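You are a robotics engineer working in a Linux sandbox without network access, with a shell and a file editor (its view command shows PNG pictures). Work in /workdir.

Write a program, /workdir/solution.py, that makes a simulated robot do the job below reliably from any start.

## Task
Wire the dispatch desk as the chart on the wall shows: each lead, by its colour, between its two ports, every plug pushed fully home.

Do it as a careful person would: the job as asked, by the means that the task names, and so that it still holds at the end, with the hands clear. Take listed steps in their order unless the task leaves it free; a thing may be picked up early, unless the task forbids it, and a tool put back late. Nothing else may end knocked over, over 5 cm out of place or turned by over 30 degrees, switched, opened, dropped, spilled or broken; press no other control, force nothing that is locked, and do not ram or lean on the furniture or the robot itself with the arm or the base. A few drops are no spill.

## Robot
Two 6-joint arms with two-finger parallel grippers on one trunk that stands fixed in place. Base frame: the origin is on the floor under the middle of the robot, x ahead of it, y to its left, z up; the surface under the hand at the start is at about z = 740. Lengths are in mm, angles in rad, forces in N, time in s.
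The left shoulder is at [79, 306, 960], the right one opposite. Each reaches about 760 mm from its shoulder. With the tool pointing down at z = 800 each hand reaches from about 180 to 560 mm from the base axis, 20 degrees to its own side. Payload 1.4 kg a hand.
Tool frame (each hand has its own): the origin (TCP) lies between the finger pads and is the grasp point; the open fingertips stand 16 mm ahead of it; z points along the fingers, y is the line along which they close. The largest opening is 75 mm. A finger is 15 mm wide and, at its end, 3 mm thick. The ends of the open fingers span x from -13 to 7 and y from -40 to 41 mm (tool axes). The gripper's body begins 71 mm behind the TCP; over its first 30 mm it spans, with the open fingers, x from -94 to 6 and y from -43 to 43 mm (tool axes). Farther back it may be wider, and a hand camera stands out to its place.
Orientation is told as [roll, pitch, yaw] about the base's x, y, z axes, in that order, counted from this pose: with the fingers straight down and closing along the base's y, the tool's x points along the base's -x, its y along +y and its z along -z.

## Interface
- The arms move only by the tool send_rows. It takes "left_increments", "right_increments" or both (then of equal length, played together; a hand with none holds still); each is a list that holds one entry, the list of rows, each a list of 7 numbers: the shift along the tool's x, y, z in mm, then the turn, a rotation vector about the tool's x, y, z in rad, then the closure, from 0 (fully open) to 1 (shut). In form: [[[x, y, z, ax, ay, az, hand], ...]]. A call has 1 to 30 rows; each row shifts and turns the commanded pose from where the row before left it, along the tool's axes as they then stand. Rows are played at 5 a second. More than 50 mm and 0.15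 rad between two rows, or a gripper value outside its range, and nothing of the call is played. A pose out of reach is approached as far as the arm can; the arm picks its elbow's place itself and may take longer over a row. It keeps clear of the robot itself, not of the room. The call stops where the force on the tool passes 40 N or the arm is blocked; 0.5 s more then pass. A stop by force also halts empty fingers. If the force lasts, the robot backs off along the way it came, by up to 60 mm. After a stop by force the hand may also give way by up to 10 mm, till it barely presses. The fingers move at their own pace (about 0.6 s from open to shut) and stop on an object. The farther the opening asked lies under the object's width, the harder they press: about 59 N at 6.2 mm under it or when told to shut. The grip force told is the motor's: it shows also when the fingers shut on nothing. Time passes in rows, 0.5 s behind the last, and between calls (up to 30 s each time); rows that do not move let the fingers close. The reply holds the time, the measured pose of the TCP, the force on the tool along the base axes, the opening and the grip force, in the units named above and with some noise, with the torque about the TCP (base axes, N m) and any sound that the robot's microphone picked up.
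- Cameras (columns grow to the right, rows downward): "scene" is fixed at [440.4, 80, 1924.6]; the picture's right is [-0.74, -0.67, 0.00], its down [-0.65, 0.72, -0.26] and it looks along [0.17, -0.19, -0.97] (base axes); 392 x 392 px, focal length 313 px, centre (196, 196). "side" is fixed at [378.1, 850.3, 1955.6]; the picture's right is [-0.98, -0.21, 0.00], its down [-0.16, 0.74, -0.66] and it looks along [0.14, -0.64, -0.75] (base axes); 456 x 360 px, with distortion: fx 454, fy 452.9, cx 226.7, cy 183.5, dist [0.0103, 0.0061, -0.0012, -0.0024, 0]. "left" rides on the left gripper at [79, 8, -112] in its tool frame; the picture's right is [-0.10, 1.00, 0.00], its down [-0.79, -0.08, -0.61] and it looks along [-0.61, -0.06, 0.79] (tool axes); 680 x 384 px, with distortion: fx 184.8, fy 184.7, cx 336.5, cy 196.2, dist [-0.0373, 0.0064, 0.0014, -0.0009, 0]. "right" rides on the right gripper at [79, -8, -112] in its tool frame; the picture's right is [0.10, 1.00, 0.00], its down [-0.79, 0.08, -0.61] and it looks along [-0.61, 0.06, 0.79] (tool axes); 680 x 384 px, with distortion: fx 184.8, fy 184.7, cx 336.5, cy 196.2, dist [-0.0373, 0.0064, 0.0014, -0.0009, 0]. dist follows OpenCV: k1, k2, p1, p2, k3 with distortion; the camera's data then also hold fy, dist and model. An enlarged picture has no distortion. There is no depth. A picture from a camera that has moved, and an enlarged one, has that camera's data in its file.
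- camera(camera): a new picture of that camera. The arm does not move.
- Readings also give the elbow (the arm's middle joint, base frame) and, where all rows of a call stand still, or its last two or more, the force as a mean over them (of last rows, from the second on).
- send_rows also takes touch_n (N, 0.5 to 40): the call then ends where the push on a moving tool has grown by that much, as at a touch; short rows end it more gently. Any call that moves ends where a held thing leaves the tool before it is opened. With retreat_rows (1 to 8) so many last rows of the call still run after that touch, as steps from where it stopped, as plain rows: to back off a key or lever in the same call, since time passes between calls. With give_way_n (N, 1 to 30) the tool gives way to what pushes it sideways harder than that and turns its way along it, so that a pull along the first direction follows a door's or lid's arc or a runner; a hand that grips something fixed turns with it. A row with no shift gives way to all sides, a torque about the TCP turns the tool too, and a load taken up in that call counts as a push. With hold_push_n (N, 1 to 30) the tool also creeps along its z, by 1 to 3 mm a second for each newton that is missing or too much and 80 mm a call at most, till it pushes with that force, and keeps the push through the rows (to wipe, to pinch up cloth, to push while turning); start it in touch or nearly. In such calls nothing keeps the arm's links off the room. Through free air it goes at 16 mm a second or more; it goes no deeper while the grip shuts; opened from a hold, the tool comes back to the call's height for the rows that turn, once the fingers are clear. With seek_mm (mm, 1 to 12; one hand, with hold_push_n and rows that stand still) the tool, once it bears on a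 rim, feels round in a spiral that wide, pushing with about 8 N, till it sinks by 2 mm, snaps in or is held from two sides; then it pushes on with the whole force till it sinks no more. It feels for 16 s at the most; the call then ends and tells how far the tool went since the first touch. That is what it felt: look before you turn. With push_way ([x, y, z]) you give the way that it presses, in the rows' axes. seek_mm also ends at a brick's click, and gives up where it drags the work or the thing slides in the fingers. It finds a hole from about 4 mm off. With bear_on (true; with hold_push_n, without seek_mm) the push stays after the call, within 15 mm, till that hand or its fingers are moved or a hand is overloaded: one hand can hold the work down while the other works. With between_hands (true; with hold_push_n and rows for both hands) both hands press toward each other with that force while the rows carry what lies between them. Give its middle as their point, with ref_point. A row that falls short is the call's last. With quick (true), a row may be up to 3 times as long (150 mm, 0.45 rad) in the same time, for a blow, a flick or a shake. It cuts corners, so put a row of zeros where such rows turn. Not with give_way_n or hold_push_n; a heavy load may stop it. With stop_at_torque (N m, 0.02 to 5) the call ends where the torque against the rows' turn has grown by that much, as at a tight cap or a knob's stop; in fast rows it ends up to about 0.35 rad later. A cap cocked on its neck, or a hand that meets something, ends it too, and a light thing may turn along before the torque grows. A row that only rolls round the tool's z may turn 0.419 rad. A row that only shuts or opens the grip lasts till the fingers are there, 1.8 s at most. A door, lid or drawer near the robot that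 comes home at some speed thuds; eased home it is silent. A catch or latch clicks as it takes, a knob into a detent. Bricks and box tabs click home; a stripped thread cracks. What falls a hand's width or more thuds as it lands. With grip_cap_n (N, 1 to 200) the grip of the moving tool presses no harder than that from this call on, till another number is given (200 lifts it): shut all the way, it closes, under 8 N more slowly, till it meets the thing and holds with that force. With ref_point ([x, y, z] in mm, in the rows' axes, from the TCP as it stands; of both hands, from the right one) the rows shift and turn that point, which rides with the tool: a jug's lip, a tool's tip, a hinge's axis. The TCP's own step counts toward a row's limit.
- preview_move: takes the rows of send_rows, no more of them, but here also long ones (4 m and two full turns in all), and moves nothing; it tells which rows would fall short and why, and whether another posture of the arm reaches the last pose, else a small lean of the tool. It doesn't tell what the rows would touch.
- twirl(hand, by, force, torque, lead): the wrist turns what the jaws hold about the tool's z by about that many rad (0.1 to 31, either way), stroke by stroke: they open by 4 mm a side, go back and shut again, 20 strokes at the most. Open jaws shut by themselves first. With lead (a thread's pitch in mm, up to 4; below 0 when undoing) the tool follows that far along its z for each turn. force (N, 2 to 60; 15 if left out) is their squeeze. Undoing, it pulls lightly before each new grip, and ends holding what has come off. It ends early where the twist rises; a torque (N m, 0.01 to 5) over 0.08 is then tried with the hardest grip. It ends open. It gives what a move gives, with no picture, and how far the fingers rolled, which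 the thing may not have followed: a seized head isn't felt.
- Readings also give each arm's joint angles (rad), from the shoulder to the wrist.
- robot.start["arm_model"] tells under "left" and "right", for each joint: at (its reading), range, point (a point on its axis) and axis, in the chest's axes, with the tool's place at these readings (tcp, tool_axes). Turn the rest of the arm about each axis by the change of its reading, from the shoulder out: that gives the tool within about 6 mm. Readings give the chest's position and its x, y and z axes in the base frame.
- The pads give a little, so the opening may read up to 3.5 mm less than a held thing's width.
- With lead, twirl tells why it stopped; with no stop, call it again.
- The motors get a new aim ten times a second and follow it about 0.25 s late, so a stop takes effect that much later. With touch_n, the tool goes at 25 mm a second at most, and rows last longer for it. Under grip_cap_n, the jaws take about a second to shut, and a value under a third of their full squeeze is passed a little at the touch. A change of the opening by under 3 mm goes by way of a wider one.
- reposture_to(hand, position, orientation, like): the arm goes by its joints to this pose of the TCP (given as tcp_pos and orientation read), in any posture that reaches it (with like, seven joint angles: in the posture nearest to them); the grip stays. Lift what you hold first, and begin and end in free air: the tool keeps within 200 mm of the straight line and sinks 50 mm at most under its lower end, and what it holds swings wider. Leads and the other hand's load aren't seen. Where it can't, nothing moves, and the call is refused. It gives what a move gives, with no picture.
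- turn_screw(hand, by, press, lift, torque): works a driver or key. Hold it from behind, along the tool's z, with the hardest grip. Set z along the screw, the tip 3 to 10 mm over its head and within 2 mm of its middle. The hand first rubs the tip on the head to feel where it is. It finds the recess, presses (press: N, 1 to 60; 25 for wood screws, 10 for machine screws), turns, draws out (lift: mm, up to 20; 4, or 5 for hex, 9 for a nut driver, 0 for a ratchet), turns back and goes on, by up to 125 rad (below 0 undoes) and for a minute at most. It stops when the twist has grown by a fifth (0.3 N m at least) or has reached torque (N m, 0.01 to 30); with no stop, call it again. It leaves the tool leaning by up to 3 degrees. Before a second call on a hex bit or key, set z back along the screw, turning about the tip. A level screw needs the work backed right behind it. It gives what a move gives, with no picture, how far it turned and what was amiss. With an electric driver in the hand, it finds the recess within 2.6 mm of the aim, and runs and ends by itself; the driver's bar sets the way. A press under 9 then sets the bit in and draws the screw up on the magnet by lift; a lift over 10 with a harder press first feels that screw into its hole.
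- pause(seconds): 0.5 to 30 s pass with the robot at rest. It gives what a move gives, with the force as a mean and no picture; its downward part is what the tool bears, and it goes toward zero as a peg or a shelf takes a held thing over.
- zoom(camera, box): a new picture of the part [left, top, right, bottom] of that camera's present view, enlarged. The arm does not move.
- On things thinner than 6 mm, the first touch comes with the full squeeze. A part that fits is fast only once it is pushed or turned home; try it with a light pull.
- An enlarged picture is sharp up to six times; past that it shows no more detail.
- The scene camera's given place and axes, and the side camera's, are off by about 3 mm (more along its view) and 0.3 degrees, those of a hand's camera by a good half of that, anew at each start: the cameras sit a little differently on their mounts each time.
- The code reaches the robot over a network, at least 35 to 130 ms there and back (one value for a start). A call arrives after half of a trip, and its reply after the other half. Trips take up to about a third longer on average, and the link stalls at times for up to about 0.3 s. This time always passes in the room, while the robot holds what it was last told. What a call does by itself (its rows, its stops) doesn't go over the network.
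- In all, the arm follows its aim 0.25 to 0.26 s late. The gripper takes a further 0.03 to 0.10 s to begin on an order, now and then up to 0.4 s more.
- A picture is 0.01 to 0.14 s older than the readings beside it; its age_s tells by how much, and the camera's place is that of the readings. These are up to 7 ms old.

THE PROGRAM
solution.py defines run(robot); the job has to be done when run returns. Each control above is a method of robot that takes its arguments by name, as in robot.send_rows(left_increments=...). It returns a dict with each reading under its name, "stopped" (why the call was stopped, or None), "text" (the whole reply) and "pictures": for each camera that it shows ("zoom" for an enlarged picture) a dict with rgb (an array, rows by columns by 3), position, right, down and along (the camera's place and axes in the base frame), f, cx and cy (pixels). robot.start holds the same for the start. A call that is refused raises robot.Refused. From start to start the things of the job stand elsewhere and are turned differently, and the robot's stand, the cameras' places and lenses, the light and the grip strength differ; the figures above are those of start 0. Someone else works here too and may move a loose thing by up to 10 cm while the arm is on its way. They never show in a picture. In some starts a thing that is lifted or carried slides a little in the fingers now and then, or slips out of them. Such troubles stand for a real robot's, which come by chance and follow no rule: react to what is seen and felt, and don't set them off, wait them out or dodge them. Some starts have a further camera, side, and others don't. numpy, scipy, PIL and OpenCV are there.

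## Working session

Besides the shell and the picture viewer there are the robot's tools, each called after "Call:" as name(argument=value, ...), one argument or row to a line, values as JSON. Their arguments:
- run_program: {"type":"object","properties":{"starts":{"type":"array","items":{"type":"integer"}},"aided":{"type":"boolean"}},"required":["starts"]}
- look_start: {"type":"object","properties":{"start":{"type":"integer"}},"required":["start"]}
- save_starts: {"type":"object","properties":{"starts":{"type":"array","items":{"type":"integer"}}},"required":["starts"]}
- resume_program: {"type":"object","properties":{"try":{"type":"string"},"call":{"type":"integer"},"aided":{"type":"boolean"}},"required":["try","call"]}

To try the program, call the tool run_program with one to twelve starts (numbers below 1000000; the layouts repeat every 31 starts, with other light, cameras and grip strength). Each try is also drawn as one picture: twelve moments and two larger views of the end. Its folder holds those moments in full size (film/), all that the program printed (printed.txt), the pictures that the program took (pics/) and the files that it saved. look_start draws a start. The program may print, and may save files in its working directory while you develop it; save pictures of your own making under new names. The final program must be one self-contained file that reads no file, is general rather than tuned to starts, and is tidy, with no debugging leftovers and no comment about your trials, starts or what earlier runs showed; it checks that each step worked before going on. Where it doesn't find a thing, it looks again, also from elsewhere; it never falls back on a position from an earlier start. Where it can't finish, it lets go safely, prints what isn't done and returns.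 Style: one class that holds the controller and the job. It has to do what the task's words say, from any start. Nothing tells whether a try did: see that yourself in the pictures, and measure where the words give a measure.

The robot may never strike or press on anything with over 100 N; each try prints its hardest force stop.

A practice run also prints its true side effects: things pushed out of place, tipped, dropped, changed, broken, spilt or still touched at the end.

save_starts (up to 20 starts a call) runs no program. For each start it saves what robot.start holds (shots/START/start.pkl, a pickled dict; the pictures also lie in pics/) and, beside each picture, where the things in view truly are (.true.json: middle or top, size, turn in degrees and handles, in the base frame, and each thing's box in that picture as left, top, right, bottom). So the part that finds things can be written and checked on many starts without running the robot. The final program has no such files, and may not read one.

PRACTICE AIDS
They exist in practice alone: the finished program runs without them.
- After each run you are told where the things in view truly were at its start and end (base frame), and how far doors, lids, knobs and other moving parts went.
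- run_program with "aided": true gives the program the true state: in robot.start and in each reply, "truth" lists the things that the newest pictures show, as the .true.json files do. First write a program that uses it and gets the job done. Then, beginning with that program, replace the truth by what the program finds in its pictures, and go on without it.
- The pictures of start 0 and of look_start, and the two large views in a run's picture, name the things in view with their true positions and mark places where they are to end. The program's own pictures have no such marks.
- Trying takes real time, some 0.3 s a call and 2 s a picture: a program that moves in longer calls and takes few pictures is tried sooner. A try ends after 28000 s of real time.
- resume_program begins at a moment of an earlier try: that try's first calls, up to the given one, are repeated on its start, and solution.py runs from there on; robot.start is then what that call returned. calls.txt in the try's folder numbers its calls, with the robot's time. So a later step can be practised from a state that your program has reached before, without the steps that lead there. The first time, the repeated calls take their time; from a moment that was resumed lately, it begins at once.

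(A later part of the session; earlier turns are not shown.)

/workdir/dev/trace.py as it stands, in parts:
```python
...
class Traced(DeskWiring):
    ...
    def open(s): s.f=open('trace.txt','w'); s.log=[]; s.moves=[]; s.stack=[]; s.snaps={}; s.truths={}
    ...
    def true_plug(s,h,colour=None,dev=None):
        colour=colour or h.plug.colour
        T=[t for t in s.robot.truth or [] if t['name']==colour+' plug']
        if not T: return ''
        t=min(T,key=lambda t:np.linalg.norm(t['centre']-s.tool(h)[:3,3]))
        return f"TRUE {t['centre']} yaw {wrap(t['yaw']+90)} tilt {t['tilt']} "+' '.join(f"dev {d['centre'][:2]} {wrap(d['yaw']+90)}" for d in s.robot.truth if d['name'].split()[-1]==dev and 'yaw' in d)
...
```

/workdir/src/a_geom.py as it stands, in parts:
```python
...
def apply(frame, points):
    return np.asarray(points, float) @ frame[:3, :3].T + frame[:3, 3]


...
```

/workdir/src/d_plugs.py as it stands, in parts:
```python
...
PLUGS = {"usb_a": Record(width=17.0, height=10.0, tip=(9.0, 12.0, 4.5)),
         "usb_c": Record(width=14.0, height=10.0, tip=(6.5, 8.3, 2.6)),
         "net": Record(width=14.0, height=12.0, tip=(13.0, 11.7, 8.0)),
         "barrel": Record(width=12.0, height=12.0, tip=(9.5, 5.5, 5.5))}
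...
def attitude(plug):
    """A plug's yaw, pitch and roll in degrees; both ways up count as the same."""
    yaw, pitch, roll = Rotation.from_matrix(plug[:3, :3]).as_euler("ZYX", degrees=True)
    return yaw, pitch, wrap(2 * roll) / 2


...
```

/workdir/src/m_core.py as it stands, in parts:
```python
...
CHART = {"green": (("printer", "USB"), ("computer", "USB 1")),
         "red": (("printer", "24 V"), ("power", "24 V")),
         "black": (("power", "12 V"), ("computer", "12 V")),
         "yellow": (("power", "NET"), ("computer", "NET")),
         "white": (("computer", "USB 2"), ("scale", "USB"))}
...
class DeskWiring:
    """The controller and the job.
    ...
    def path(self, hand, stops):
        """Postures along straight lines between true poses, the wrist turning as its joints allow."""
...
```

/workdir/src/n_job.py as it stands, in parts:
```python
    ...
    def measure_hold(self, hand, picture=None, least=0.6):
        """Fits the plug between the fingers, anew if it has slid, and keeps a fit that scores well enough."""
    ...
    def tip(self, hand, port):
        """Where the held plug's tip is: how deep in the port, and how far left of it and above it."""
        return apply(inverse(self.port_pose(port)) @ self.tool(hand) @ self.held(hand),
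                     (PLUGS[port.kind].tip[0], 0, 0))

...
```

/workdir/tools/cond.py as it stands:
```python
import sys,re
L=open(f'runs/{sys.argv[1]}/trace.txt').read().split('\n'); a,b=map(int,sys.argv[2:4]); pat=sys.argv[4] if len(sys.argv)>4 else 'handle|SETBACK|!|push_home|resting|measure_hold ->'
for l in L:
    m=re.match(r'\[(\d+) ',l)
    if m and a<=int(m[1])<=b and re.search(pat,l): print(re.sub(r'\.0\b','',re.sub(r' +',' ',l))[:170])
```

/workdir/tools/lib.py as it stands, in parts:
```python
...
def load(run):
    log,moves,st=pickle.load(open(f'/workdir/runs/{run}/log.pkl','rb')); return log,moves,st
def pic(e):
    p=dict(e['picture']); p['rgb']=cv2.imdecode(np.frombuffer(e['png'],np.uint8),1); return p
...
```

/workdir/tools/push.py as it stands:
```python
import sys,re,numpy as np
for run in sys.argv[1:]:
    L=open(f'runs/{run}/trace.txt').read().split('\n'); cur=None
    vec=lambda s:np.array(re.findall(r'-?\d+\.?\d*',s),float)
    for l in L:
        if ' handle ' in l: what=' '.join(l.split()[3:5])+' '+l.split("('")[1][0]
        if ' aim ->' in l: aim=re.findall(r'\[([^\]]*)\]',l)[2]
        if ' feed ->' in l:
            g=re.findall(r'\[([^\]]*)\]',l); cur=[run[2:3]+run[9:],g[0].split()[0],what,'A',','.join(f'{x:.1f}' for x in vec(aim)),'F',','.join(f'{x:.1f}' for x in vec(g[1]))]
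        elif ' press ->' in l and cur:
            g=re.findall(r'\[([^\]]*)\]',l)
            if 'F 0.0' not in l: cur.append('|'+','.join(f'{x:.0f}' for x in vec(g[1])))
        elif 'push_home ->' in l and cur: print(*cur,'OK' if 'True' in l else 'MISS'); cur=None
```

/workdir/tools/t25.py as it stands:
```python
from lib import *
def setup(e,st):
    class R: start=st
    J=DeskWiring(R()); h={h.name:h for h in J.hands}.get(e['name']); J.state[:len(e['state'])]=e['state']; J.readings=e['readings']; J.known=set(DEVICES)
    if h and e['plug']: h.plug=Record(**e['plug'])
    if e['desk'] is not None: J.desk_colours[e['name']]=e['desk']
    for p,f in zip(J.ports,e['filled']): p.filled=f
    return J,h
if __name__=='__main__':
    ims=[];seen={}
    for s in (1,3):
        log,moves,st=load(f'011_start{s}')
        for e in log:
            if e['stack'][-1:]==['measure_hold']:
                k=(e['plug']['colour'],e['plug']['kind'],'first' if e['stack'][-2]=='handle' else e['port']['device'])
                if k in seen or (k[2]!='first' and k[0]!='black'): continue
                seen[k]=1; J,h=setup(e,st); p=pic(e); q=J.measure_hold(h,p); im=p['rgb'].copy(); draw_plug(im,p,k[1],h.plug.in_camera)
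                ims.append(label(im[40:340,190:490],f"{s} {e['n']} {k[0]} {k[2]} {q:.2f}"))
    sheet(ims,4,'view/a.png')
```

```bash
cd /workdir; cp -r src old/src018; python tools/push.py 018_start{8,9,10,11}
```

```text
88 65 black power r A -4.4,0.2,1.7 F 7.2,0.1,-2.1 |12,-0,-0 |12,-1,-2 |16,-2,-2 |18,-2,-3 OK
88 102 black computer r A -4.4,0.4,1.9 F 3.5,-0.5,0.1 |6,-0,1 |7,-1,1 |9,-1,1 |13,-1,0 OK
88 140 yellow power r A -3.0,0.3,1.5 F 4.2,-0.1,-0.7 |9,-0,1 |10,-1,-0 |12,-2,-0 |16,-2,-1 OK
88 179 yellow computer l A -4.4,-0.2,1.1 F 1.7,0.6,0.0 |7,2,2 |9,4,-0 |10,6,-1 |14,6,-1 OK
88 252 green printer l A -3.2,-0.7,2.6 F 2.9,0.7,-1.4 |5,2,0 |7,2,-0 |9,2,-1 |12,2,-1 OK
88 291 green computer r A -3.9,0.4,1.3 F 4.1,-0.2,-0.9 |6,1,0 |8,1,-0 |10,1,-0 |14,1,-0 OK
88 329 red printer r A -2.8,-1.0,1.7 F 3.5,-0.2,-0.9 |8,-1,-0 |10,-2,-1 |12,-3,-2 |16,-3,-2 OK
88 375 red power l A -4.0,-1.1,2.8 F 4.0,0.2,-0.8 |7,1,1 |8,2,0 |10,3,-0 |14,3,-1 OK
88 454 white scale r A -4.2,0.4,1.4 F 2.3,-0.8,1.2 |5,-0,1 |5,-0,0 |6,2,0 |9,2,0 OK
88 501 white computer r A -1.5,-0.6,2.0 F 4.7,0.2,1.4 |6,0,2 |8,0,2 |9,0,2 |10,0,2 |14,-0,2 OK
89 63 yellow power r A -2.9,-0.2,2.2 F 2.1,-0.3,0.2 |7,-2,1 |9,-3,0 |10,-4,-1 |14,-4,-1 OK
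89 122 yellow computer l A -3.7,0.0,1.8 F 1.5,0.6,0.6 |6,2,2 |8,4,1 |9,4,-0 |14,5,-1 OK
89 163 black power r A -3.2,0.0,1.5 F 4.7,-0.8,-1.0 |9,-2,-0 |10,-4,-2 |12,-4,-2 |15,-5,-3 OK
89 227 black computer l A -3.0,1.2,1.2 F 2.1,0.9,-0.8 |5,2,0 |6,3,-1 |8,4,-1 |12,4,-2 OK
89 290 green printer l A -4.5,-0.1,1.7 F 4.3,-0.5,-2.5 |7,-0,-1 |8,0,-2 |9,1,-2 |10,1,-2 |13,1,-2 OK
89 332 green computer l A -4.2,0.7,1.5 F 4.7,-1.5,-1.6 |7,-0,-0 |6,1,-2 |7,3,-10 MISS
89 352 green computer l A -4.1,0.6,2.0 F 1.8,-0.1,0.1 |6,2,2 |7,3,-0 |9,4,-2 |13,4,-2 OK
89 434 red printer l A -4.8,0.1,1.4 F 5.9,0.4,-1.3 |9,1,-0 |10,2,-1 |10,2,-1 |14,2,-1 OK
89 485 red power l A -2.1,0.2,0.8 F 5.6,0.2,-1.5 |9,1,0 |9,2,-0 |10,2,-1 |10,2,-1 |14,2,-1 OK
89 548 white scale r A -4.0,0.4,1.8 F 1.5,-0.9,-0.9 |3,-1,0 |4,-2,-0 |6,-2,-0 |9,-1,-0 OK
89 586 white computer r A -4.4,-0.1,1.6 F 1.8,-0.2,0.1 |4,-1,2 |5,-1,1 |6,-2,1 |10,-2,0 OK
810 59 yellow power r A -4.8,-0.7,2.2 F 3.5,-0.6,-0.3 |8,-2,2 |10,-3,0 |12,-4,-0 |16,-4,-1 OK
810 143 yellow computer l A -4.5,0.1,1.3 F 3.9,0.2,-0.3 |9,1,2 |10,2,-0 |12,3,-1 |16,4,-2 OK
810 211 black power r A -2.6,-0.4,1.5 F 9.3,-1.3,-4.2 |13,-2,-2 |15,-2,-2 |16,-4,-3 |20,-4,-4 OK
810 258 black computer r A -3.2,0.0,2.1 F 2.4,-0.3,-0.3 |4,-0,2 |6,-1,1 |8,-1,0 |12,-2,0 OK
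810 320 green printer l A -2.1,-0.2,0.9 F 3.8,0.1,-2.6 |7,0,-1 |8,0,-1 |9,0,-2 |12,0,-2 OK
810 385 green computer r A -3.0,0.5,3.0 F 4.8,0.2,-2.6 |8,-0,-1 |10,-0,-1 |11,-0,-2 |14,-1,-2 |14,-1,-2 |14,-1,-3 |15,-1,-3 |15,-2,-3 MISS
810 441 red printer r A -2.5,0.2,0.4 F 3.3,-0.1,0.4 |8,-1,2 |9,-3,0 |11,-4,-2 |15,-4,-3 OK
810 478 red power l A -3.4,0.1,2.4 F 2.4,-0.2,-0.6 |6,0,1 |7,1,0 |9,1,-0 |13,2,-1 OK
810 561 white scale r A -2.8,0.3,-0.9 F 5.8,0.9,-1.2 |8,1,1 |8,1,0 |8,1,-0 |8,1,-1 MISS
810 595 white scale r A -2.3,0.6,2.0 F 6.9,0.8,-0.1 |8,1,2 |8,1,1 |8,1,0 |8,1,-1 MISS
810 618 white scale r A -3.2,-0.0,0.4 F 2.5,0.1,-0.2 |4,0,1 |5,0,1 |6,-0,0 |7,-0,1 |10,0,0 OK
810 678 white computer r A -3.2,-0.2,1.6 F 2.2,-0.1,-0.4 |5,-0,0 |6,-1,-0 |7,-1,0 |10,-1,-0 OK
811 59 yellow power r A -4.6,-0.1,2.3 F 3.3,-0.3,-0.3 |10,-2,0 |11,-2,-1 |12,-3,-1 |16,-4,-2 OK
811 98 yellow computer l A -4.0,0.3,1.7 F 1.7,0.8,0.5 |6,2,2 |8,2,0 |9,3,0 |13,3,-0 OK
811 161 green printer l A -3.9,0.7,1.6 F 6.5,-0.1,-2.5 |8,0,-1 |9,1,-1 |10,-0,-2 |13,-1,-1 OK
811 220 green computer r A -4.0,-0.0,3.8 F 5.0,-0.2,-1.3 |9,-1,-2 |11,-1,-3 |16,-1,-3 OK
811 258 black power r A -3.4,0.2,0.6 F 2.5,-0.4,-1.0 |5,-1,-0 |8,-2,-1 |9,-3,-2 |13,-3,-3 OK
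811 313 black computer l A -4.4,-0.2,2.9 F 1.5,0.4,0.0 |3,1,1 |6,1,0 |7,2,-1 |12,2,-1 OK
811 376 red printer l A -4.2,0.6,0.9 F 4.6,0.3,-0.3 |6,-0,1 |6,1,1 |7,1,0 |8,1,1 MISS
811 425 red printer l A -4.4,0.3,1.7 F 4.4,0.4,-0.6 |6,1,1 |7,1,0 |9,1,0 |11,1,0 |14,1,0 OK
811 488 red power l A -3.7,0.3,1.4 F 2.5,0.3,-0.3 |6,0,1 |6,1,1 |8,0,0 |12,1,-0 OK
811 554 white scale r A -4.2,0.4,1.5 F 2.8,-0.6,-0.7 |4,-0,-0 |5,-1,-0 |6,-1,-0 |10,-0,-0 OK
811 628 white computer r A -2.8,-1.1,2.2 F 2.5,0.3,-3.0 |4,0,-1 |4,-1,-2 |5,-1,-4 |5,-1,-5 MISS
811 714 white computer r A -4.8,0.0,2.3 F 2.7,0.6,-0.1 |5,0,1 |6,-0,0 |8,-0,0 |12,-1,-0 OK
```

View /workdir/runs/018_start11/film.png

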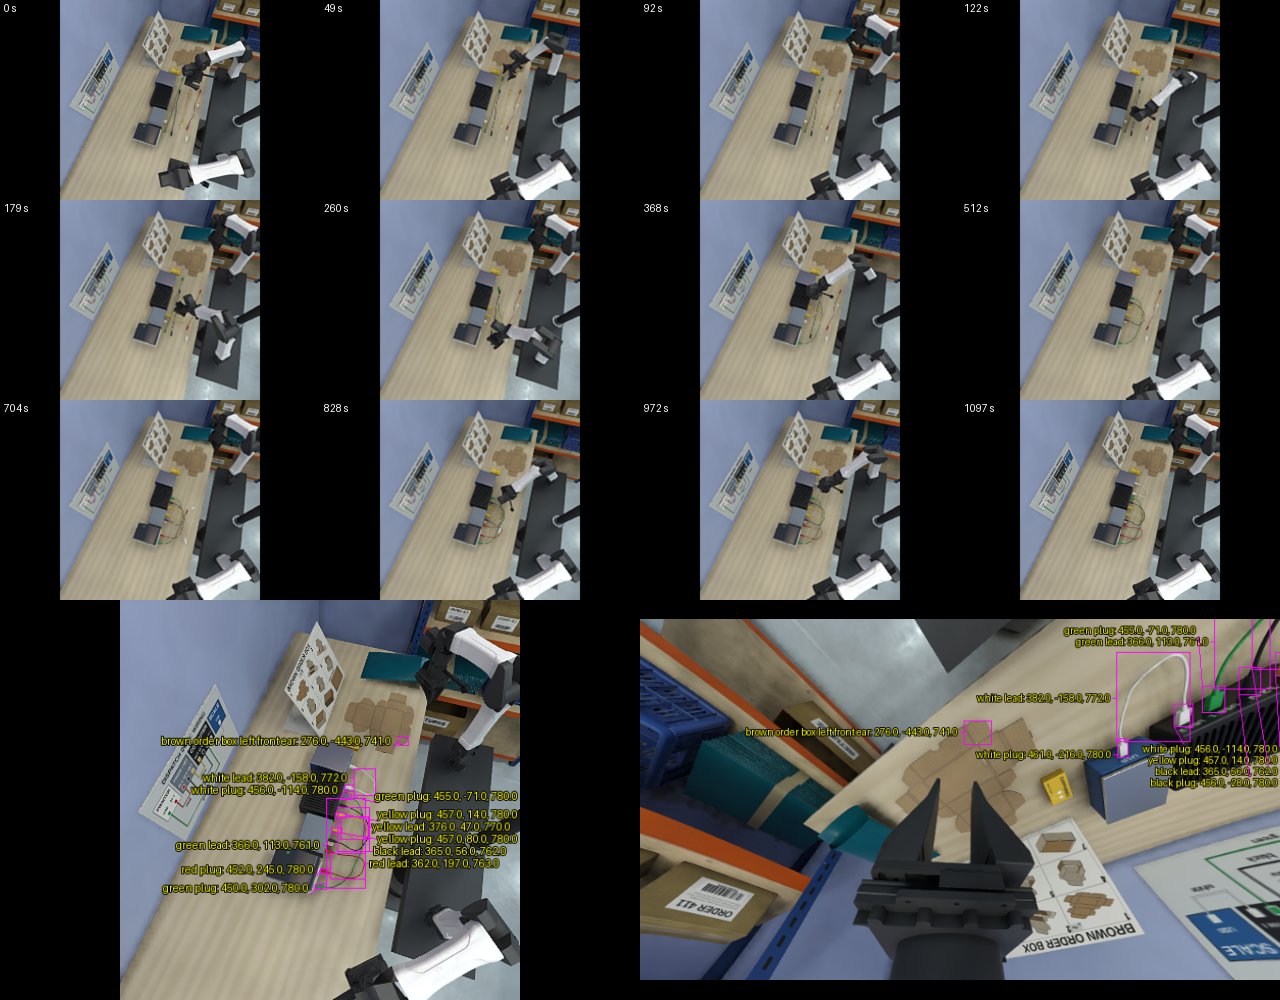

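```bash
cd /workdir && cat > tools/hist.py <<'E'
# hist.py RUN name x y [r]: changes of a thing's true pose near a place
import pickle,sys,numpy as np
TR=pickle.load(open(f'runs/{sys.argv[1]}/truths.pkl','rb')); name=sys.argv[2]; p=np.array(sys.argv[3:5],float); r=float(sys.argv[5]) if len(sys.argv)>5 else 12; last=None
for n,T in TR.items():
    for t in T or []:
        if name in t['name'] and 'centre' in t and np.linalg.norm(t['centre'][:2]-p)<r:
            v=(t['centre'],t.get('yaw'),t.get('tilt'))
            if v!=last: print(n,*v,end=' | ')
            last=v
print()
E
python tools/hist.py 018_start11 'green plug' 450 302;python tools/hist.py 018_start11 'printer' 530 280 80; python tools/hist.py 018_start10 'green plug' 455 -170; python tools/cond.py 018_start11 374 412 'feed|press|grip|push|back|!' | cut -c1-120;  python tools/cond.py 018_start10 384 412 'feed|press|grip|push|back|!' | cut -c1-120
```

```text
158 [442.0, 307.0, 783.0] -91.0 90 | 159 [445.0, 307.0, 783.0] -91.0 90 | 160 [445.0, 307.0, 782.0] -91.0 90 | 161 [445.0, 306.0, 780.0] -91.0 89 | 162 [446.0, 306.0, 780.0] -90.0 89 | 164 [447.0, 306.0, 780.0] -91.0 89 | 165 [450.0, 305.0, 780.0] -91.0 90 | 166 [450.0, 305.0, 780.0] -91.0 89 | 167 [450.0, 305.0, 780.0] -88.0 89 | 179 [450.0, 305.0, 780.0] -88.0 90 | 189 [450.0, 304.0, 780.0] -88.0 90 | 192 [450.0, 304.0, 780.0] -86.0 90 | 194 [450.0, 303.0, 780.0] -85.0 90 | 201 [450.0, 303.0, 780.0] -84.0 90 | 208 [450.0, 303.0, 780.0] -83.0 91 | 397 [450.0, 303.0, 780.0] -82.0 91 | 402 [450.0, 303.0, 780.0] -83.0 91 | 417 [450.0, 303.0, 780.0] -82.0 91 | 478 [450.0, 302.0, 780.0] -82.0 91 | 492 [450.0, 303.0, 780.0] -82.0 91 | 510 [450.0, 302.0, 780.0] -82.0 91 | 
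3 [557.0, 274.0, 808.0] -90.0 0 | 
383 [446.0, -172.0, 781.0] -91.0 90 | 384 [447.0, -172.0, 780.0] -91.0 90 | 385 [447.0, -172.0, 780.0] -90.0 89 | 386 [449.0, -172.0, 780.0] -90.0 91 | 387 [450.0, -172.0, 780.0] -90.0 91 | 388 [452.0, -172.0, 780.0] -90.0 91 | 389 [454.0, -171.0, 780.0] -90.0 91 | 391 [454.0, -172.0, 780.0] -90.0 91 | 394 [454.0, -172.0, 780.0] -90.0 90 | 398 [454.0, -172.0, 780.0] -90.0 91 | 399 [454.0, -171.0, 780.0] -90.0 91 | 400 [454.0, -171.0, 780.0] -91.0 91 | 401 [454.0, -171.0, 780.0] -92.0 91 | 404 [454.0, -172.0, 780.0] -89.0 91 | 405 [454.0, -172.0, 779.0] -89.0 92 | 406 [454.0, -172.0, 779.0] -89.0 91 | 407 [455.0, -172.0, 779.0] -89.0 92 | 408 [455.0, -172.0, 780.0] -89.0 91 | 409 [455.0, -171.0, 780.0] -93.0 91 | 421 [455.0, -170.0, 780.0] -93.0 91 | 445 [455.0, -170.0, 779.0] -93.0 91 | 648 [455.0, -170.0, 779.0] -94.0 91 | 658 [455.0, -170.0, 779.0] -94.0 92 | 
[376 596] feed -> [ 4.6 0.3 -0.3] [-5.7, 0, 5.4] TRUE [446, 245, 780] yaw -1 tilt 89 dev [557, 274] 0 
[377 597] press -> F 5 [ 5.8 -0.3 1. ] [-0.2 -0.2 0.2] [-2.1, -0.2, -1.6] TRUE [446, 245, 780] yaw -1 tilt 90 dev [557, 
[378 598] press -> F 8 [6. 0.6 0.7] [-0.2 -0.2 0.3] [-6.5, 0.6, 1.1] TRUE [446, 245, 780] yaw -1 tilt 90 dev [557, 274] 
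[379 599] press -> F 11 [6.7 0.9 0.5] [-0. -0.3 0.3] [-8.3, -0.1, 3.5] TRUE [447, 245, 780] yaw -1 tilt 90 dev [557, 274
[380 600] press -> F 13 [7.7 1. 0.6] [-0.2 -0.5 0.1] [-9.9, 0.6, 5.1] TRUE [448, 246, 780] yaw -1 tilt 90 dev [557, 274]
[381 601] press -> F 0 [ 6.3 -0.1 -0.1] [-0.2 -0.1 -0. ] [-1.1, 0.1, 1.5] TRUE [448, 246, 780] yaw -1 tilt 90 dev [557, 
[381 601] push_home -> False 
[382 602] press -> F -2 [ 5.9 -1.1 -0.1] [-0.2 0.1 -0.2] [0, -0.4, 0.1] TRUE [448, 246, 780] yaw -1 tilt 90 dev [557, 27
[383 603] press -> F -3.5 [ 5.5 -1.5 -0.3] [ 0.1 -0.1 0. ] [3.4, 0.7, -2.6] TRUE [448, 245, 780] yaw -1 tilt 90 dev [557
[384 604] press -> F -5 [ 5.3 -1.7 -0.6] [ 0.1 0. -0. ] [4.5, 0.1, 0.1] TRUE [448, 245, 780] yaw -1 tilt 90 dev [557, 27
[385 604] press -> F -6.5 [ 5.1 -1.7 -0.4] [ 0.1 0. -0. ] [5.7, -0.7, -2.4] TRUE [448, 245, 780] yaw -1 tilt 90 dev [557
[386 605] press -> F -8 [ 5.1 -1.3 -0.5] [0.2 0. 0. ] [1.2, 1.3, -1] TRUE [448, 245, 780] yaw -1 tilt 90 dev [557, 274] 
[387 606] press -> F 0 [ 5.9 -0.1 -0.3] [ 0.1 -0.1 0.2] [-2.3, -0.1, 0.5] TRUE [448, 245, 780] yaw -1 tilt 90 dev [557, 
[387 606] back_out -> False 
[388 608] grip -> 24 24.5 z 30.6 [0.3, 1, 0.4] 
[391 611] grip -> 0 10.6 z 35.4 [1.3, -1.7, 0.1] 
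[392 612] press -> F 5 [8.3 0.4 2.1] [-0.1 -0.4 0.2] [-4.2, 0.2, -0.2] TRUE [447, 245, 780] yaw 0 tilt 90 dev [557, 274]
[393 613] press -> F 8 [8.4 0.8 1.8] [-0.1 -0.3 0.2] [-8, -0.1, 2.8] TRUE [447, 245, 780] yaw 0 tilt 90 dev [557, 274] 0
[394 614] press -> F 11 [8.8 0.9 1.8] [-0.1 -0.4 0.2] [-10.6, 0, 5.1] TRUE [448, 245, 780] yaw 0 tilt 90 dev [557, 274] 
[395 615] press -> F 13 [9.4 1. 1.7] [-0.1 -0.4 0.2] [-14.3, 0.5, 6.8] TRUE [448, 245, 780] yaw 0 tilt 91 dev [557, 274]
[396 616] press -> F 0 [ 7.4 -0.7 0.8] [-0.2 0.3 -0.2] [-0.3, -0.2, 1.8] TRUE [448, 245, 780] yaw -1 tilt 90 dev [557, 2
[396 616] push_home -> False 
[397 617] press -> F -2 [ 7.2 -1.3 0.8] [-0.2 0.3 -0.3] [1.5, 0.1, 0.4] TRUE [448, 245, 780] yaw -1 tilt 90 dev [557, 27
[398 618] press -> F -3.5 [ 7. -1.8 0.8] [-0.2 0. -0.3] [3.3, -0.7, -0.1] TRUE [448, 245, 780] yaw -1 tilt 91 dev [557, 
[399 618] press -> F -5 [ 6.7 -2.1 0.8] [-0.2 0. -0.3] [6.3, -1.3, 0.1] TRUE [448, 245, 780] yaw 0 tilt 91 dev [557, 274
[400 619] press -> F -6.5 [ 5.6 -2.3 0.7] [ 0. 0.2 -0.4] [4.6, 0.4, 0.3] TRUE [447, 245, 780] yaw 0 tilt 91 dev [557, 27
[401 620] press -> F -8 [-18.9 -0.3 -12.3] [ 0.5 5. -0.6] [-3.5, 0.7, 1] TRUE [422, 247, 769] yaw -2 tilt 86 dev [557, 2
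[402 622] back_out -> True 
[385 592] feed -> [ 4.8 0.2 -2.6] [-3.2, -0.2, 0.2] TRUE [447, -172, 780] yaw 0 tilt 89 dev [545, -150] 0 
[386 593] press -> F 5 [ 8.4 -0. -1.2] [ 0. -0.6 -0.2] [-4.2, -0.9, -1] TRUE [449, -172, 780] yaw 0 tilt 91 dev [545, -1
[387 594] press -> F 8 [ 9.7 -0.1 -1.3] [ 0.1 -0.7 -0.1] [-3.9, 0.8, 0.1] TRUE [450, -172, 780] yaw 0 tilt 91 dev [545, 
[388 595] press -> F 11 [11.4 -0.3 -2.3] [ 0.1 -0.9 -0.2] [-15.5, -2.7, 5.7] TRUE [452, -172, 780] yaw 0 tilt 91 dev [54
[389 595] press -> F 13 [13.9 -0.6 -2. ] [ 0. -1.1 -0.4] [-15.7, -0.2, 7.2] TRUE [454, -171, 780] yaw 0 tilt 91 dev [545
[390 596] press -> F 15 [14.1 -0.8 -2.5] [ 0.1 -0.9 -0.4] [-20.5, -1.9, 10.2] TRUE [454, -171, 780] yaw 0 tilt 91 dev [5
[391 597] press -> F 17 [14.2 -1. -2.7] [-0. -0.7 -0.5] [-20.4, -2, 10.1] TRUE [454, -172, 780] yaw 0 tilt 91 dev [545, 
[392 598] press -> F 19 [14.6 -1.2 -2.9] [-0. -0.7 -0.5] [-20, 0.4, 14] TRUE [454, -172, 780] yaw 0 tilt 91 dev [545, -1
[393 598] press -> F 21 [15.3 -1.6 -3.3] [-0. -0.8 -0.5] [-23, 0.1, 16.1] TRUE [454, -172, 780] yaw 0 tilt 91 dev [546, 
[394 600] press -> F 0 [11.2 0.6 -2.9] [-0. 0.2 -0. ] [-1.1, -0.4, -3.1] TRUE [454, -172, 780] yaw 0 tilt 90 dev [546, -
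[394 600] push_home -> False 
[395 600] press -> F -2 [10.5 2.4 -2.6] [0.1 0.3 0.3] [4.1, 1, -2.8] TRUE [454, -172, 780] yaw 0 tilt 90 dev [546, -150]
[396 601] press -> F -3.5 [10. 3.2 -2.8] [0.1 0.3 0.3] [4.5, 0.7, -2.2] TRUE [454, -172, 780] yaw 0 tilt 90 dev [546, -1
[397 602] press -> F -5 [ 9.2 3.6 -2.8] [0.1 0.3 0.3] [8.7, 0.9, -6.6] TRUE [454, -172, 780] yaw 0 tilt 90 dev [546, -15
[398 603] press -> F -6.5 [ 8.3 3.6 -3.1] [0.2 0.2 0. ] [8.8, 0.1, -5.2] TRUE [454, -172, 780] yaw 0 tilt 91 dev [546, -
[399 603] press -> F -8 [ 7.4 3.5 -3.8] [0.1 0.4 0.1] [7.2, -0.9, -4.5] TRUE [454, -171, 780] yaw 0 tilt 91 dev [546, -1
[400 604] press -> F 0 [10.6 2.7 -2.6] [-0.1 -0.7 -0.3] [0.2, -1.1, -0.9] TRUE [454, -171, 780] yaw -1 tilt 91 dev [546,
[400 604] back_out -> False 
[401 606] grip -> 29 28.9 z 34.7 [-1, 1.1, 0.2] 
[404 610] grip -> 0 16 z 34.5 [-0.1, 1, 0.3] 
[405 611] press -> F 5 [ 5.7 -0.6 0.7] [ 0. -0.4 -0.1] [-1.5, 0.5, -2.1] TRUE [454, -172, 779] yaw 1 tilt 92 dev [546, -
[406 612] press -> F 8 [ 6.4 -1.8 0.3] [ 0. -0.3 -0.2] [-7.7, 0.1, 0.3] TRUE [454, -172, 779] yaw 1 tilt 91 dev [546, -1
[407 612] ! ['heard: snap']
[407 612] press -> F 11 [ 7.4 -2.2 0.2] [ 0. -0.5 -0.4] [-10, -0.2, 3.6] TRUE [455, -172, 779] yaw 1 tilt 92 dev [546, -
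[408 613] press -> F 0 [ 5.6 -0.8 -0.4] [-0.1 0. 0.1] [-0.6, 0.4, 0.1] TRUE [455, -172, 780] yaw 1 tilt 91 dev [546, -15
[408 613] push_home -> True 
[409 615] grip -> 27.6 27.9 z 34.5 [0.1, -0.2, -1.2] 
```

```bash
cd /workdir && python tools/cond.py 018_start10 519 620 'measure|look_at_port|feed|grip' | cut -c1-130; python tools/cond.py 018_start11 565 715 'measure|look_at_port|look_at_ly|feed|grip' | cut -c1-120
```

```text
[529 793] grip -> 0 12.9 z 0.4 [-0.8, 0.3, 2.2] 
[531 795] measure_hold -> 1.53 [ 25.9 0.3 -13.2 0. 0.7 0. ] 
[533 799] look_at_port -> True [-48.2 33.4 23.7] [ 468.6 -323.3 -5.6] TRUE [407, -279, 805] yaw -6 tilt 91 dev [558, -326] -5 
[539 806] look_at_port -> True [-8.9 -0.1 4.5] [ 468.6 -323.4 -5.6] TRUE [443, -316, 786] yaw -5 tilt 91 dev [558, -326] -5 
[539 806] measure_hold -> 1.39 [ 25.9 0.3 -12.5 -0. -0. 0. ] 
[542 809] look_at_port -> True [-3.1 -0.1 2.5] [ 468.6 -323.5 -5.5] TRUE [449, -316, 783] yaw -5 tilt 91 dev [558, -326] -5 
[548 815] look_at_port -> True [-8.8 -0.8 4.6] [ 468.7 -323.4 -5.5] TRUE [443, -316, 786] yaw -5 tilt 90 dev [558, -326] -5 
[548 815] measure_hold -> 1.6 [ 24.7 0.6 -20.3 -0. 17.2 0.7] cpu 1.3
[554 823] look_at_port -> True [-8.1 -0.6 1. ] [ 468.7 -323.4 -5.5] TRUE [443, -316, 783] yaw -6 tilt 107 dev [558, -326] -5 
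[554 823] measure_hold -> 1.19 [ 24. 0.6 -22.3 -0. 20.5 0.7] 
[557 826] look_at_port -> True [-2.8 0.3 -0.9] [ 468.7 -323.4 -5.5] TRUE [448, -316, 783] yaw -6 tilt 107 dev [558, -326] -5 
[561 830] feed -> [ 5.8 0.9 -1.2] [-2.1, 0.2, 0.4] TRUE [457, -316, 784] yaw -6 tilt 107 dev [558, -326] -5 
[570 837] measure_hold -> 0.59 [ 24. 0.6 -22.3 -0. 20.5 0.7] 
[572 839] look_at_port -> False [-49.1 29.8 19.1] [ 468.6 -323.3 -5.5] TRUE [406, -282, 803] yaw -6 tilt 110 dev [558, -326] -5 cp
[574 842] look_at_port -> True [-46.5 -29.7 33.9] [ 467.7 -323.6 -5.7] TRUE [402, -342, 818] yaw -6 tilt 110 
[580 849] look_at_port -> True [-10. 0.3 0.4] [ 467.7 -323.6 -5.7] TRUE [441, -316, 784] yaw -6 tilt 111 dev [558, -326] -5 
[580 849] measure_hold -> 1.07 [ 23.9 0.6 -22.3 -0. 20.5 0.6] 
[587 857] look_at_port -> True [-10.5 -0.4 2.5] [ 467.7 -323.6 -5.7] TRUE [440, -317, 786] yaw -6 tilt 111 dev [558, -326] -5 
[587 857] measure_hold -> 1.09 [ 23.9 0.6 -22.3 -0. 20.5 0.6] 
[591 861] look_at_port -> True [-2.3 0.6 2. ] [ 467.7 -323.6 -5.7] TRUE [449, -317, 786] yaw -6 tilt 111 dev [558, -326] -5 
[595 866] feed -> [ 6.9 0.8 -0.1] [-2.4, 0.3, 1.6] TRUE [458, -316, 784] yaw -6 tilt 111 dev [558, -326] -5 
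[605 873] measure_hold -> 1.25 [ 22.9 -0. -11.1 -0. 0.9 -0. ] cpu 1.3
[607 877] look_at_port -> True [-49.8 29.1 19.7] [ 468. -323.1 -5.6] TRUE [408, -283, 799] yaw -5 tilt 91 dev [558, -326] -5 
[613 884] look_at_port -> True [-9.3 0.5 1.8] [ 468. -323.3 -5.6] TRUE [446, -315, 781] yaw -5 tilt 92 dev [558, -326] -5 
[613 884] measure_hold -> 1.98 [ 22.8 -0.3 -10.8 -0. -1. -1.3] 
[618 890] feed -> [ 2.5 0.1 -0.2] [-5.3, 1.4, 4.3] TRUE [457, -316, 779] yaw -5 tilt 91 dev [558, -326] -5 
[567 868] look_at_lying -> usb_a 0.89 [304.3 6.7 746.8] [108. 16. 1.] TRUE [303, -3, 745] yaw 106 tilt 90 
[569 871] look_at_lying -> usb_a 0.88 [305.2 3.9 746.4] [108. 17. 2.] TRUE [303, -3, 745] yaw 106 tilt 90 
[578 884] grip -> 0 16 z -0.5 [-0.7, -1.2, 1.1] 
[580 886] measure_hold -> 1.67 [ 22.3 -0.6 -7.7 -0. -11.4 -0.7] cpu 1.3
[588 901] grip -> 27.8 27.7 z -0 [-0.2, 0, 1] 
[595 916] look_at_lying -> usb_a 0.83 [306.6 -5. 745.5] [96. 15. -1.] TRUE [303, -19, 745] yaw 95 tilt 90 
[597 918] look_at_lying -> usb_a 0.86 [307.1 -14.5 744.5] [95. -1. -0.] TRUE [303, -19, 745] yaw 95 tilt 90 
[606 932] grip -> 0 15.8 z -0.4 [0.4, -0.2, 2.5] 
[608 933] measure_hold -> 1.2 [ 26.2 -0.3 -12.8 0. 5. 0. ] 
[610 940] look_at_port -> True [-49.1 -29.4 23. ] [475.3 -52.6 -0.3] TRUE [395, -144, 804] yaw 2 tilt 89 dev [545, -50] 
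[616 947] look_at_port -> True [-10. -1.6 0.9] [475.1 -52.6 -0.1] TRUE [434, -116, 781] yaw 1 tilt 89 dev [545, -50] 0 
[616 947] measure_hold -> 2.03 [ 26.2 0.3 -11.3 0. 1.1 0.6] 
[623 955] look_at_port -> True [-9.2 -0.2 1.8] [475.1 -52.7 0.1] TRUE [435, -115, 782] yaw 0 tilt 86 dev [545, -50] 0 
[623 955] measure_hold -> 2.19 [26.2 0.3 -9.7 0. -2.1 0.6] 
[628 962] feed -> [ 2.5 0.3 -3. ] [-2, 0.2, 0.8] TRUE [447, -115, 776] yaw 0 tilt 85 dev [545, -50] 0 
[636 968] measure_hold -> 2.26 [25.9 0.9 -6.3 0.1 -9.3 1.9] cpu 1.4
[638 972] look_at_port -> True [-47.2 -30.5 18.8] [474.9 -52.9 -0.1] TRUE [396, -146, 797] yaw -1 tilt 76 
[644 979] look_at_port -> True [-7.8 -0.3 5.7] [474.7 -52.5 0.1] TRUE [436, -116, 784] yaw -2 tilt 76 dev [545, -50] 0 
[644 979] measure_hold -> 2.28 [ 25.8 0.9 -5.9 0.1 -10.3 1.9] 
[647 982] look_at_port -> True [-2.6 1.4 3.2] [474.8 -52.8 0. ] TRUE [441, -114, 781] yaw -2 tilt 76 dev [545, -50] 0 
[654 990] look_at_port -> True [-8.6 -0.7 4.5] [474.9 -52.8 0.1] TRUE [436, -116, 782] yaw -2 tilt 74 dev [545, -50] 0 
[654 990] measure_hold -> 2.19 [ 25.2 0.9 -3.6 0.2 -15.8 1.9] cpu 1.3
[660 998] look_at_port -> True [-10.2 -0.4 7.3] [474.7 -52.5 0.3] TRUE [434, -116, 784] yaw -1 tilt 69 dev [545, -50] 0 
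[660 998] measure_hold -> 2.18 [ 24.4 0.9 -1.4 0.3 -22. 1.9] cpu 1.4
[666 1006] look_at_port -> True [-10.2 -0. 8.3] [474.8 -52.6 0.4] TRUE [434, -115, 785] yaw -1 tilt 63 dev [545, -50] 0 
[666 1006] measure_hold -> 2.1 [ 22.5 0.5 2.4 0.6 -32.8 1.3] cpu 1.1
[671 1021] grip -> 27.8 27.7 z 13.2 [-0.6, 0.1, 0.9] 
[673 1025] grip -> 39.7 39.7 z 55.3 [1, 0.5, -0.7] 
[680 1039] look_at_lying -> usb_a 0.88 [319.8 -39.7 746. ] [79. 17. 1.] TRUE [314, -48, 745] yaw 77 tilt 90 
[682 1042] look_at_lying -> usb_a 0.87 [318.1 -45.4 744.9] [78. -0. 0.] TRUE [314, -48, 745] yaw 77 tilt 90 
[691 1055] grip -> 0 15.8 z -0.3 [0.3, 1.1, 2.8] 
[693 1057] measure_hold -> 1.4 [ 25.9 -0. -11. -0. 0. -0. ] 
[695 1061] look_at_port -> True [-48.6 -30.2 20.9] [475. -53. -0.1] TRUE [396, -146, 802] yaw 2 tilt 90 
[701 1068] look_at_port -> True [-9. 0.7 5.8] [474.9 -52.9 0.2] TRUE [436, -114, 786] yaw 0 tilt 91 dev [545, -50] 0 
[701 1068] measure_hold -> 2.09 [ 25.9 0. -10.4 -0. -2. 0. ] 
[707 1076] look_at_port -> True [-9.7 -0.4 5.2] [475. -52.9 0.4] TRUE [436, -116, 785] yaw 1 tilt 89 dev [545, -50] 0 
[707 1076] measure_hold -> 2.14 [ 25.9 -0. -10.2 -0. -1.6 -0. ] 
[710 1079] look_at_port -> True [-4.8 0. 2.3] [475. -52.9 0.4] TRUE [441, -115, 782] yaw 1 tilt 88 dev [545, -50] 0 
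[714 1084] feed -> [ 2.7 0.6 -0.1] [-3.7, -1.1, 2.2] TRUE [448, -114, 781] yaw 1 tilt 88 dev [545, -50] 0 
```

```bash
cd /workdir && cat tools/hf.py; python tools/hf.py 018_start11:{616,623,644,660} 018_start10:{539,548,580,613}
```

```text
# hf.py RUN:n ... : in-hand prior (yellow) and fit (magenta)
from t25 import *
ims=[]
for a in sys.argv[1:]:
    run,n=a.split(':'); log,moves,st=load(run); e=[e for e in log if e['n']==int(n)][0]
    J,h=setup(e,st); p=pic(e); im=p['rgb'].copy(); draw_plug(im,p,h.plug.kind,h.plug.in_camera,(255,255,0))
    q=J.measure_hold(h,p,-9); draw_plug(im,p,h.plug.kind,h.plug.in_camera)
    ims.append(label(im[:,140:540],f'{a} {q:.2f} m{J.state[h.mount][:3].round(1)}'))
sheet(ims,int(os.environ.get('C',3)),'view/a.png',float(os.environ.get('S',1)))
```

View /workdir/view/a.png

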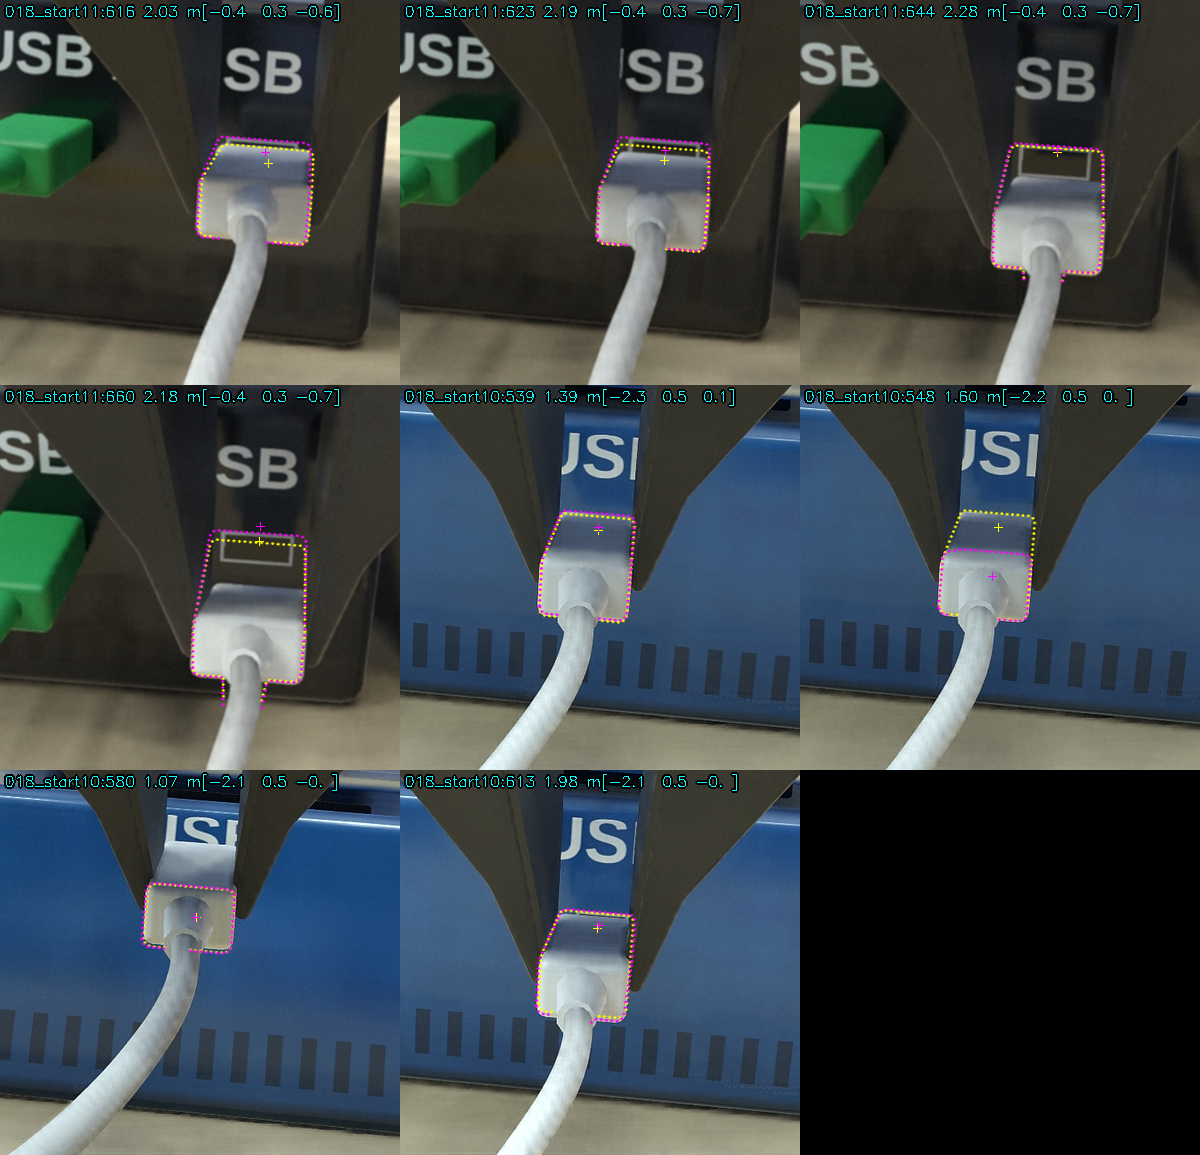

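```bash
cd /workdir
cat > tools/mkholds.py <<'E'
from t25 import *
S=[]
for run in sys.argv[1:]:
    log,moves,st=load(run); cur=None
    for e in log:
        if not e['plug'] or 'taken_from' not in e['plug']: cur=None; continue
        J,h=setup(e,st)
        if cur is None or not np.allclose(cur['from'],e['plug']['taken_from']):
            cur={'run':run,'from':e['plug']['taken_from'],'plug':e['plug'],'dev':e['port']['device'],'pics':[]}; S.append(cur)
        t=true_plug(e,e['plug']['colour'],e['tool'][:3,3])
        if t: cur['pics'].append(dict(n=e['n'],stage=e['stack'][-2],picture=e['picture'],png=e['png'],camera=e['camera'],desk=e['desk'],tilt=t['tilt'],z=t['centre'][2],name=e['name']))
pickle.dump(S,open('holds.pkl','wb')); print(len(S),sum(len(s['pics']) for s in S))
E
python tools/mkholds.py 016_start{4,5,6,7} 018_start{8,9,10,11}
cat > tools/holds.py <<'E'
from t25 import *
from multiprocessing import Pool
S=pickle.load(open('holds.pkl','rb')); st=load('018_start8')[2]
class R: start=st
SKIP=os.environ.get('SKIP','bring').split(',')
def one(s):
    J=DeskWiring(R()); h=J.hands[s['pics'][0]['name']=='right']; h.plug=Record(**{**s['plug'],'views':{}}); out=[]
    err=lambda p:-attitude(p['camera']@h.plug.in_camera)[1]-(p['tilt']-90)
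    e0=err(s['pics'][0])
    for p in s['pics']:
        if p['stage'] in SKIP: continue
        J.camera=lambda hand,state=None:p['camera']
        if p['desk'] is not None: J.desk_colours[h.name]=p['desk']
        q=MEASURE(J,h,pic(p),p['stage']); c=apply(p['camera']@h.plug.in_camera,((PLUGS[h.plug.kind].tip[0]-38)/2,0,0))
        out.append((p['n'],p['stage'],err(p),q,c[2]-p['z']))
    return e0,out
def MEASURE(J,h,p,stage): return J.measure_hold(h,p,{'handle':.6,'aim':1.15,'plug_in':.9}[stage])
if os.path.exists('tools/holds_try.py'): exec(open('tools/holds_try.py').read())
if __name__=='__main__':
    S=[s for s in S if s['pics'] and (len(sys.argv)<2 or s['plug']['colour'] in sys.argv[1:])]; A=[]
    for s,(e0,out) in zip(S,Pool(2).map(one,S)):
        a=[o[2] for o in out if o[1]=='aim']; A+=[(s['plug']['colour'],x) for x in a]
        if max(abs(o[2]) for o in out)>3.5 or abs(e0)>4: print(s['run'][2]+s['run'][9:],out[0][0],s['plug']['colour'],s['dev'],f'{e0:.0f} :',*[f'{o[1][0]}{o[2]:.0f}({o[3]:.1f})' for o in out])
    for c in CHART:
        x=np.array([x for k,x in A if k==c])
        if len(x): print(c,len(x),f'mean {x.mean():.1f} median abs {np.median(abs(x)):.1f} >3: {(abs(x)>3).sum()} >6: {(abs(x)>6).sum()}')
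E
time OMP_NUM_THREADS=1 python tools/holds.py
```

```text
80 373
64 339 white computer -12 : h-11(1.5) a-12(1.1)
65 581 white computer 1 : h1(1.8) a2(2.2) a6(2.2)
66 523 green computer 4 : h-13(1.8) a-14(1.6) a-14(1.5) h-1(2.0) a-14(1.5) a-14(1.6) a-14(1.6) h0(1.9) a-14(1.5) a-14(1.5) a-14(1.5)
67 293 green printer -1 : h-1(2.1) a-4(2.1) a-2(2.1) a-0(2.1)
88 422 white scale 0 : h-1(1.4) a-19(1.8) a-0(1.8) a-19(1.8) a-0(1.8) a-0(2.0)
810 370 green computer -13 : h-0(2.2) a-0(1.7) a-0(1.7)
810 531 white scale -0 : h-1(1.5) a-0(1.4) a-0(1.4) a-17(1.6) a-20(1.2) a-1(1.6) h-0(0.8) a-1(1.4) a-1(1.4) a-1(1.3) h0(1.2) a1(2.0)
810 643 white computer -1 : h1(1.7) a-15(1.6) a-1(1.8) a-19(1.6) a-1(1.9) a-0(2.0)
811 362 red printer 5 : h1(1.6) a0(1.9)
811 580 white computer -11 : h0(1.7)
811 608 white computer -0 : h1(1.2) a5(2.0) a7(2.2) h15(2.3) a15(2.3) a17(2.2) a21(2.2) a27(2.2) a38(2.1)
green 48 mean -2.6 median abs 0.9 >3: 9 >6: 8
red 29 mean -0.2 median abs 0.5 >3: 0 >6: 0
black 37 mean 0.4 median abs 0.3 >3: 0 >6: 0
yellow 33 mean -0.0 median abs 0.2 >3: 0 >6: 0
white 46 mean 0.5 median abs 1.5 >3: 17 >6: 14
real	1m22.987s
user	2m35.583s
sys	0m0.753s
```

```bash
cd /workdir && python - <<'E'
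import pickle
S=pickle.load(open('holds.pkl','rb'))
for s in S:
    if s['pics'] and s['pics'][0]['n'] in (339,523,643,422,581): print(s['run'],[(p['n'],p['stage'][0]) for p in s['pics']])
E
C=4 S=0.8 python tools/hf.py 016_start4:{339,346} 016_start6:{523,530} 018_start10:{643,651} 018_start8:{422,430}
```

```text
016_start4 [(339, 'h'), (341, 'b'), (346, 'a')]
016_start5 [(581, 'h'), (583, 'b'), (588, 'a'), (595, 'a')]
016_start6 [(523, 'h'), (525, 'b'), (530, 'a'), (535, 'a'), (549, 'h'), (551, 'b'), (556, 'a'), (562, 'a'), (567, 'a'), (579, 'h'), (581, 'b'), (586, 'a'), (591, 'a'), (599, 'a')]
016_start7 [(339, 'h'), (341, 'b'), (346, 'a')]
018_start8 [(422, 'h'), (424, 'b'), (430, 'a'), (436, 'a'), (442, 'a'), (447, 'a'), (451, 'a')]
018_start10 [(643, 'h'), (645, 'b'), (651, 'a'), (657, 'a'), (664, 'a'), (670, 'a'), (675, 'a')]
```

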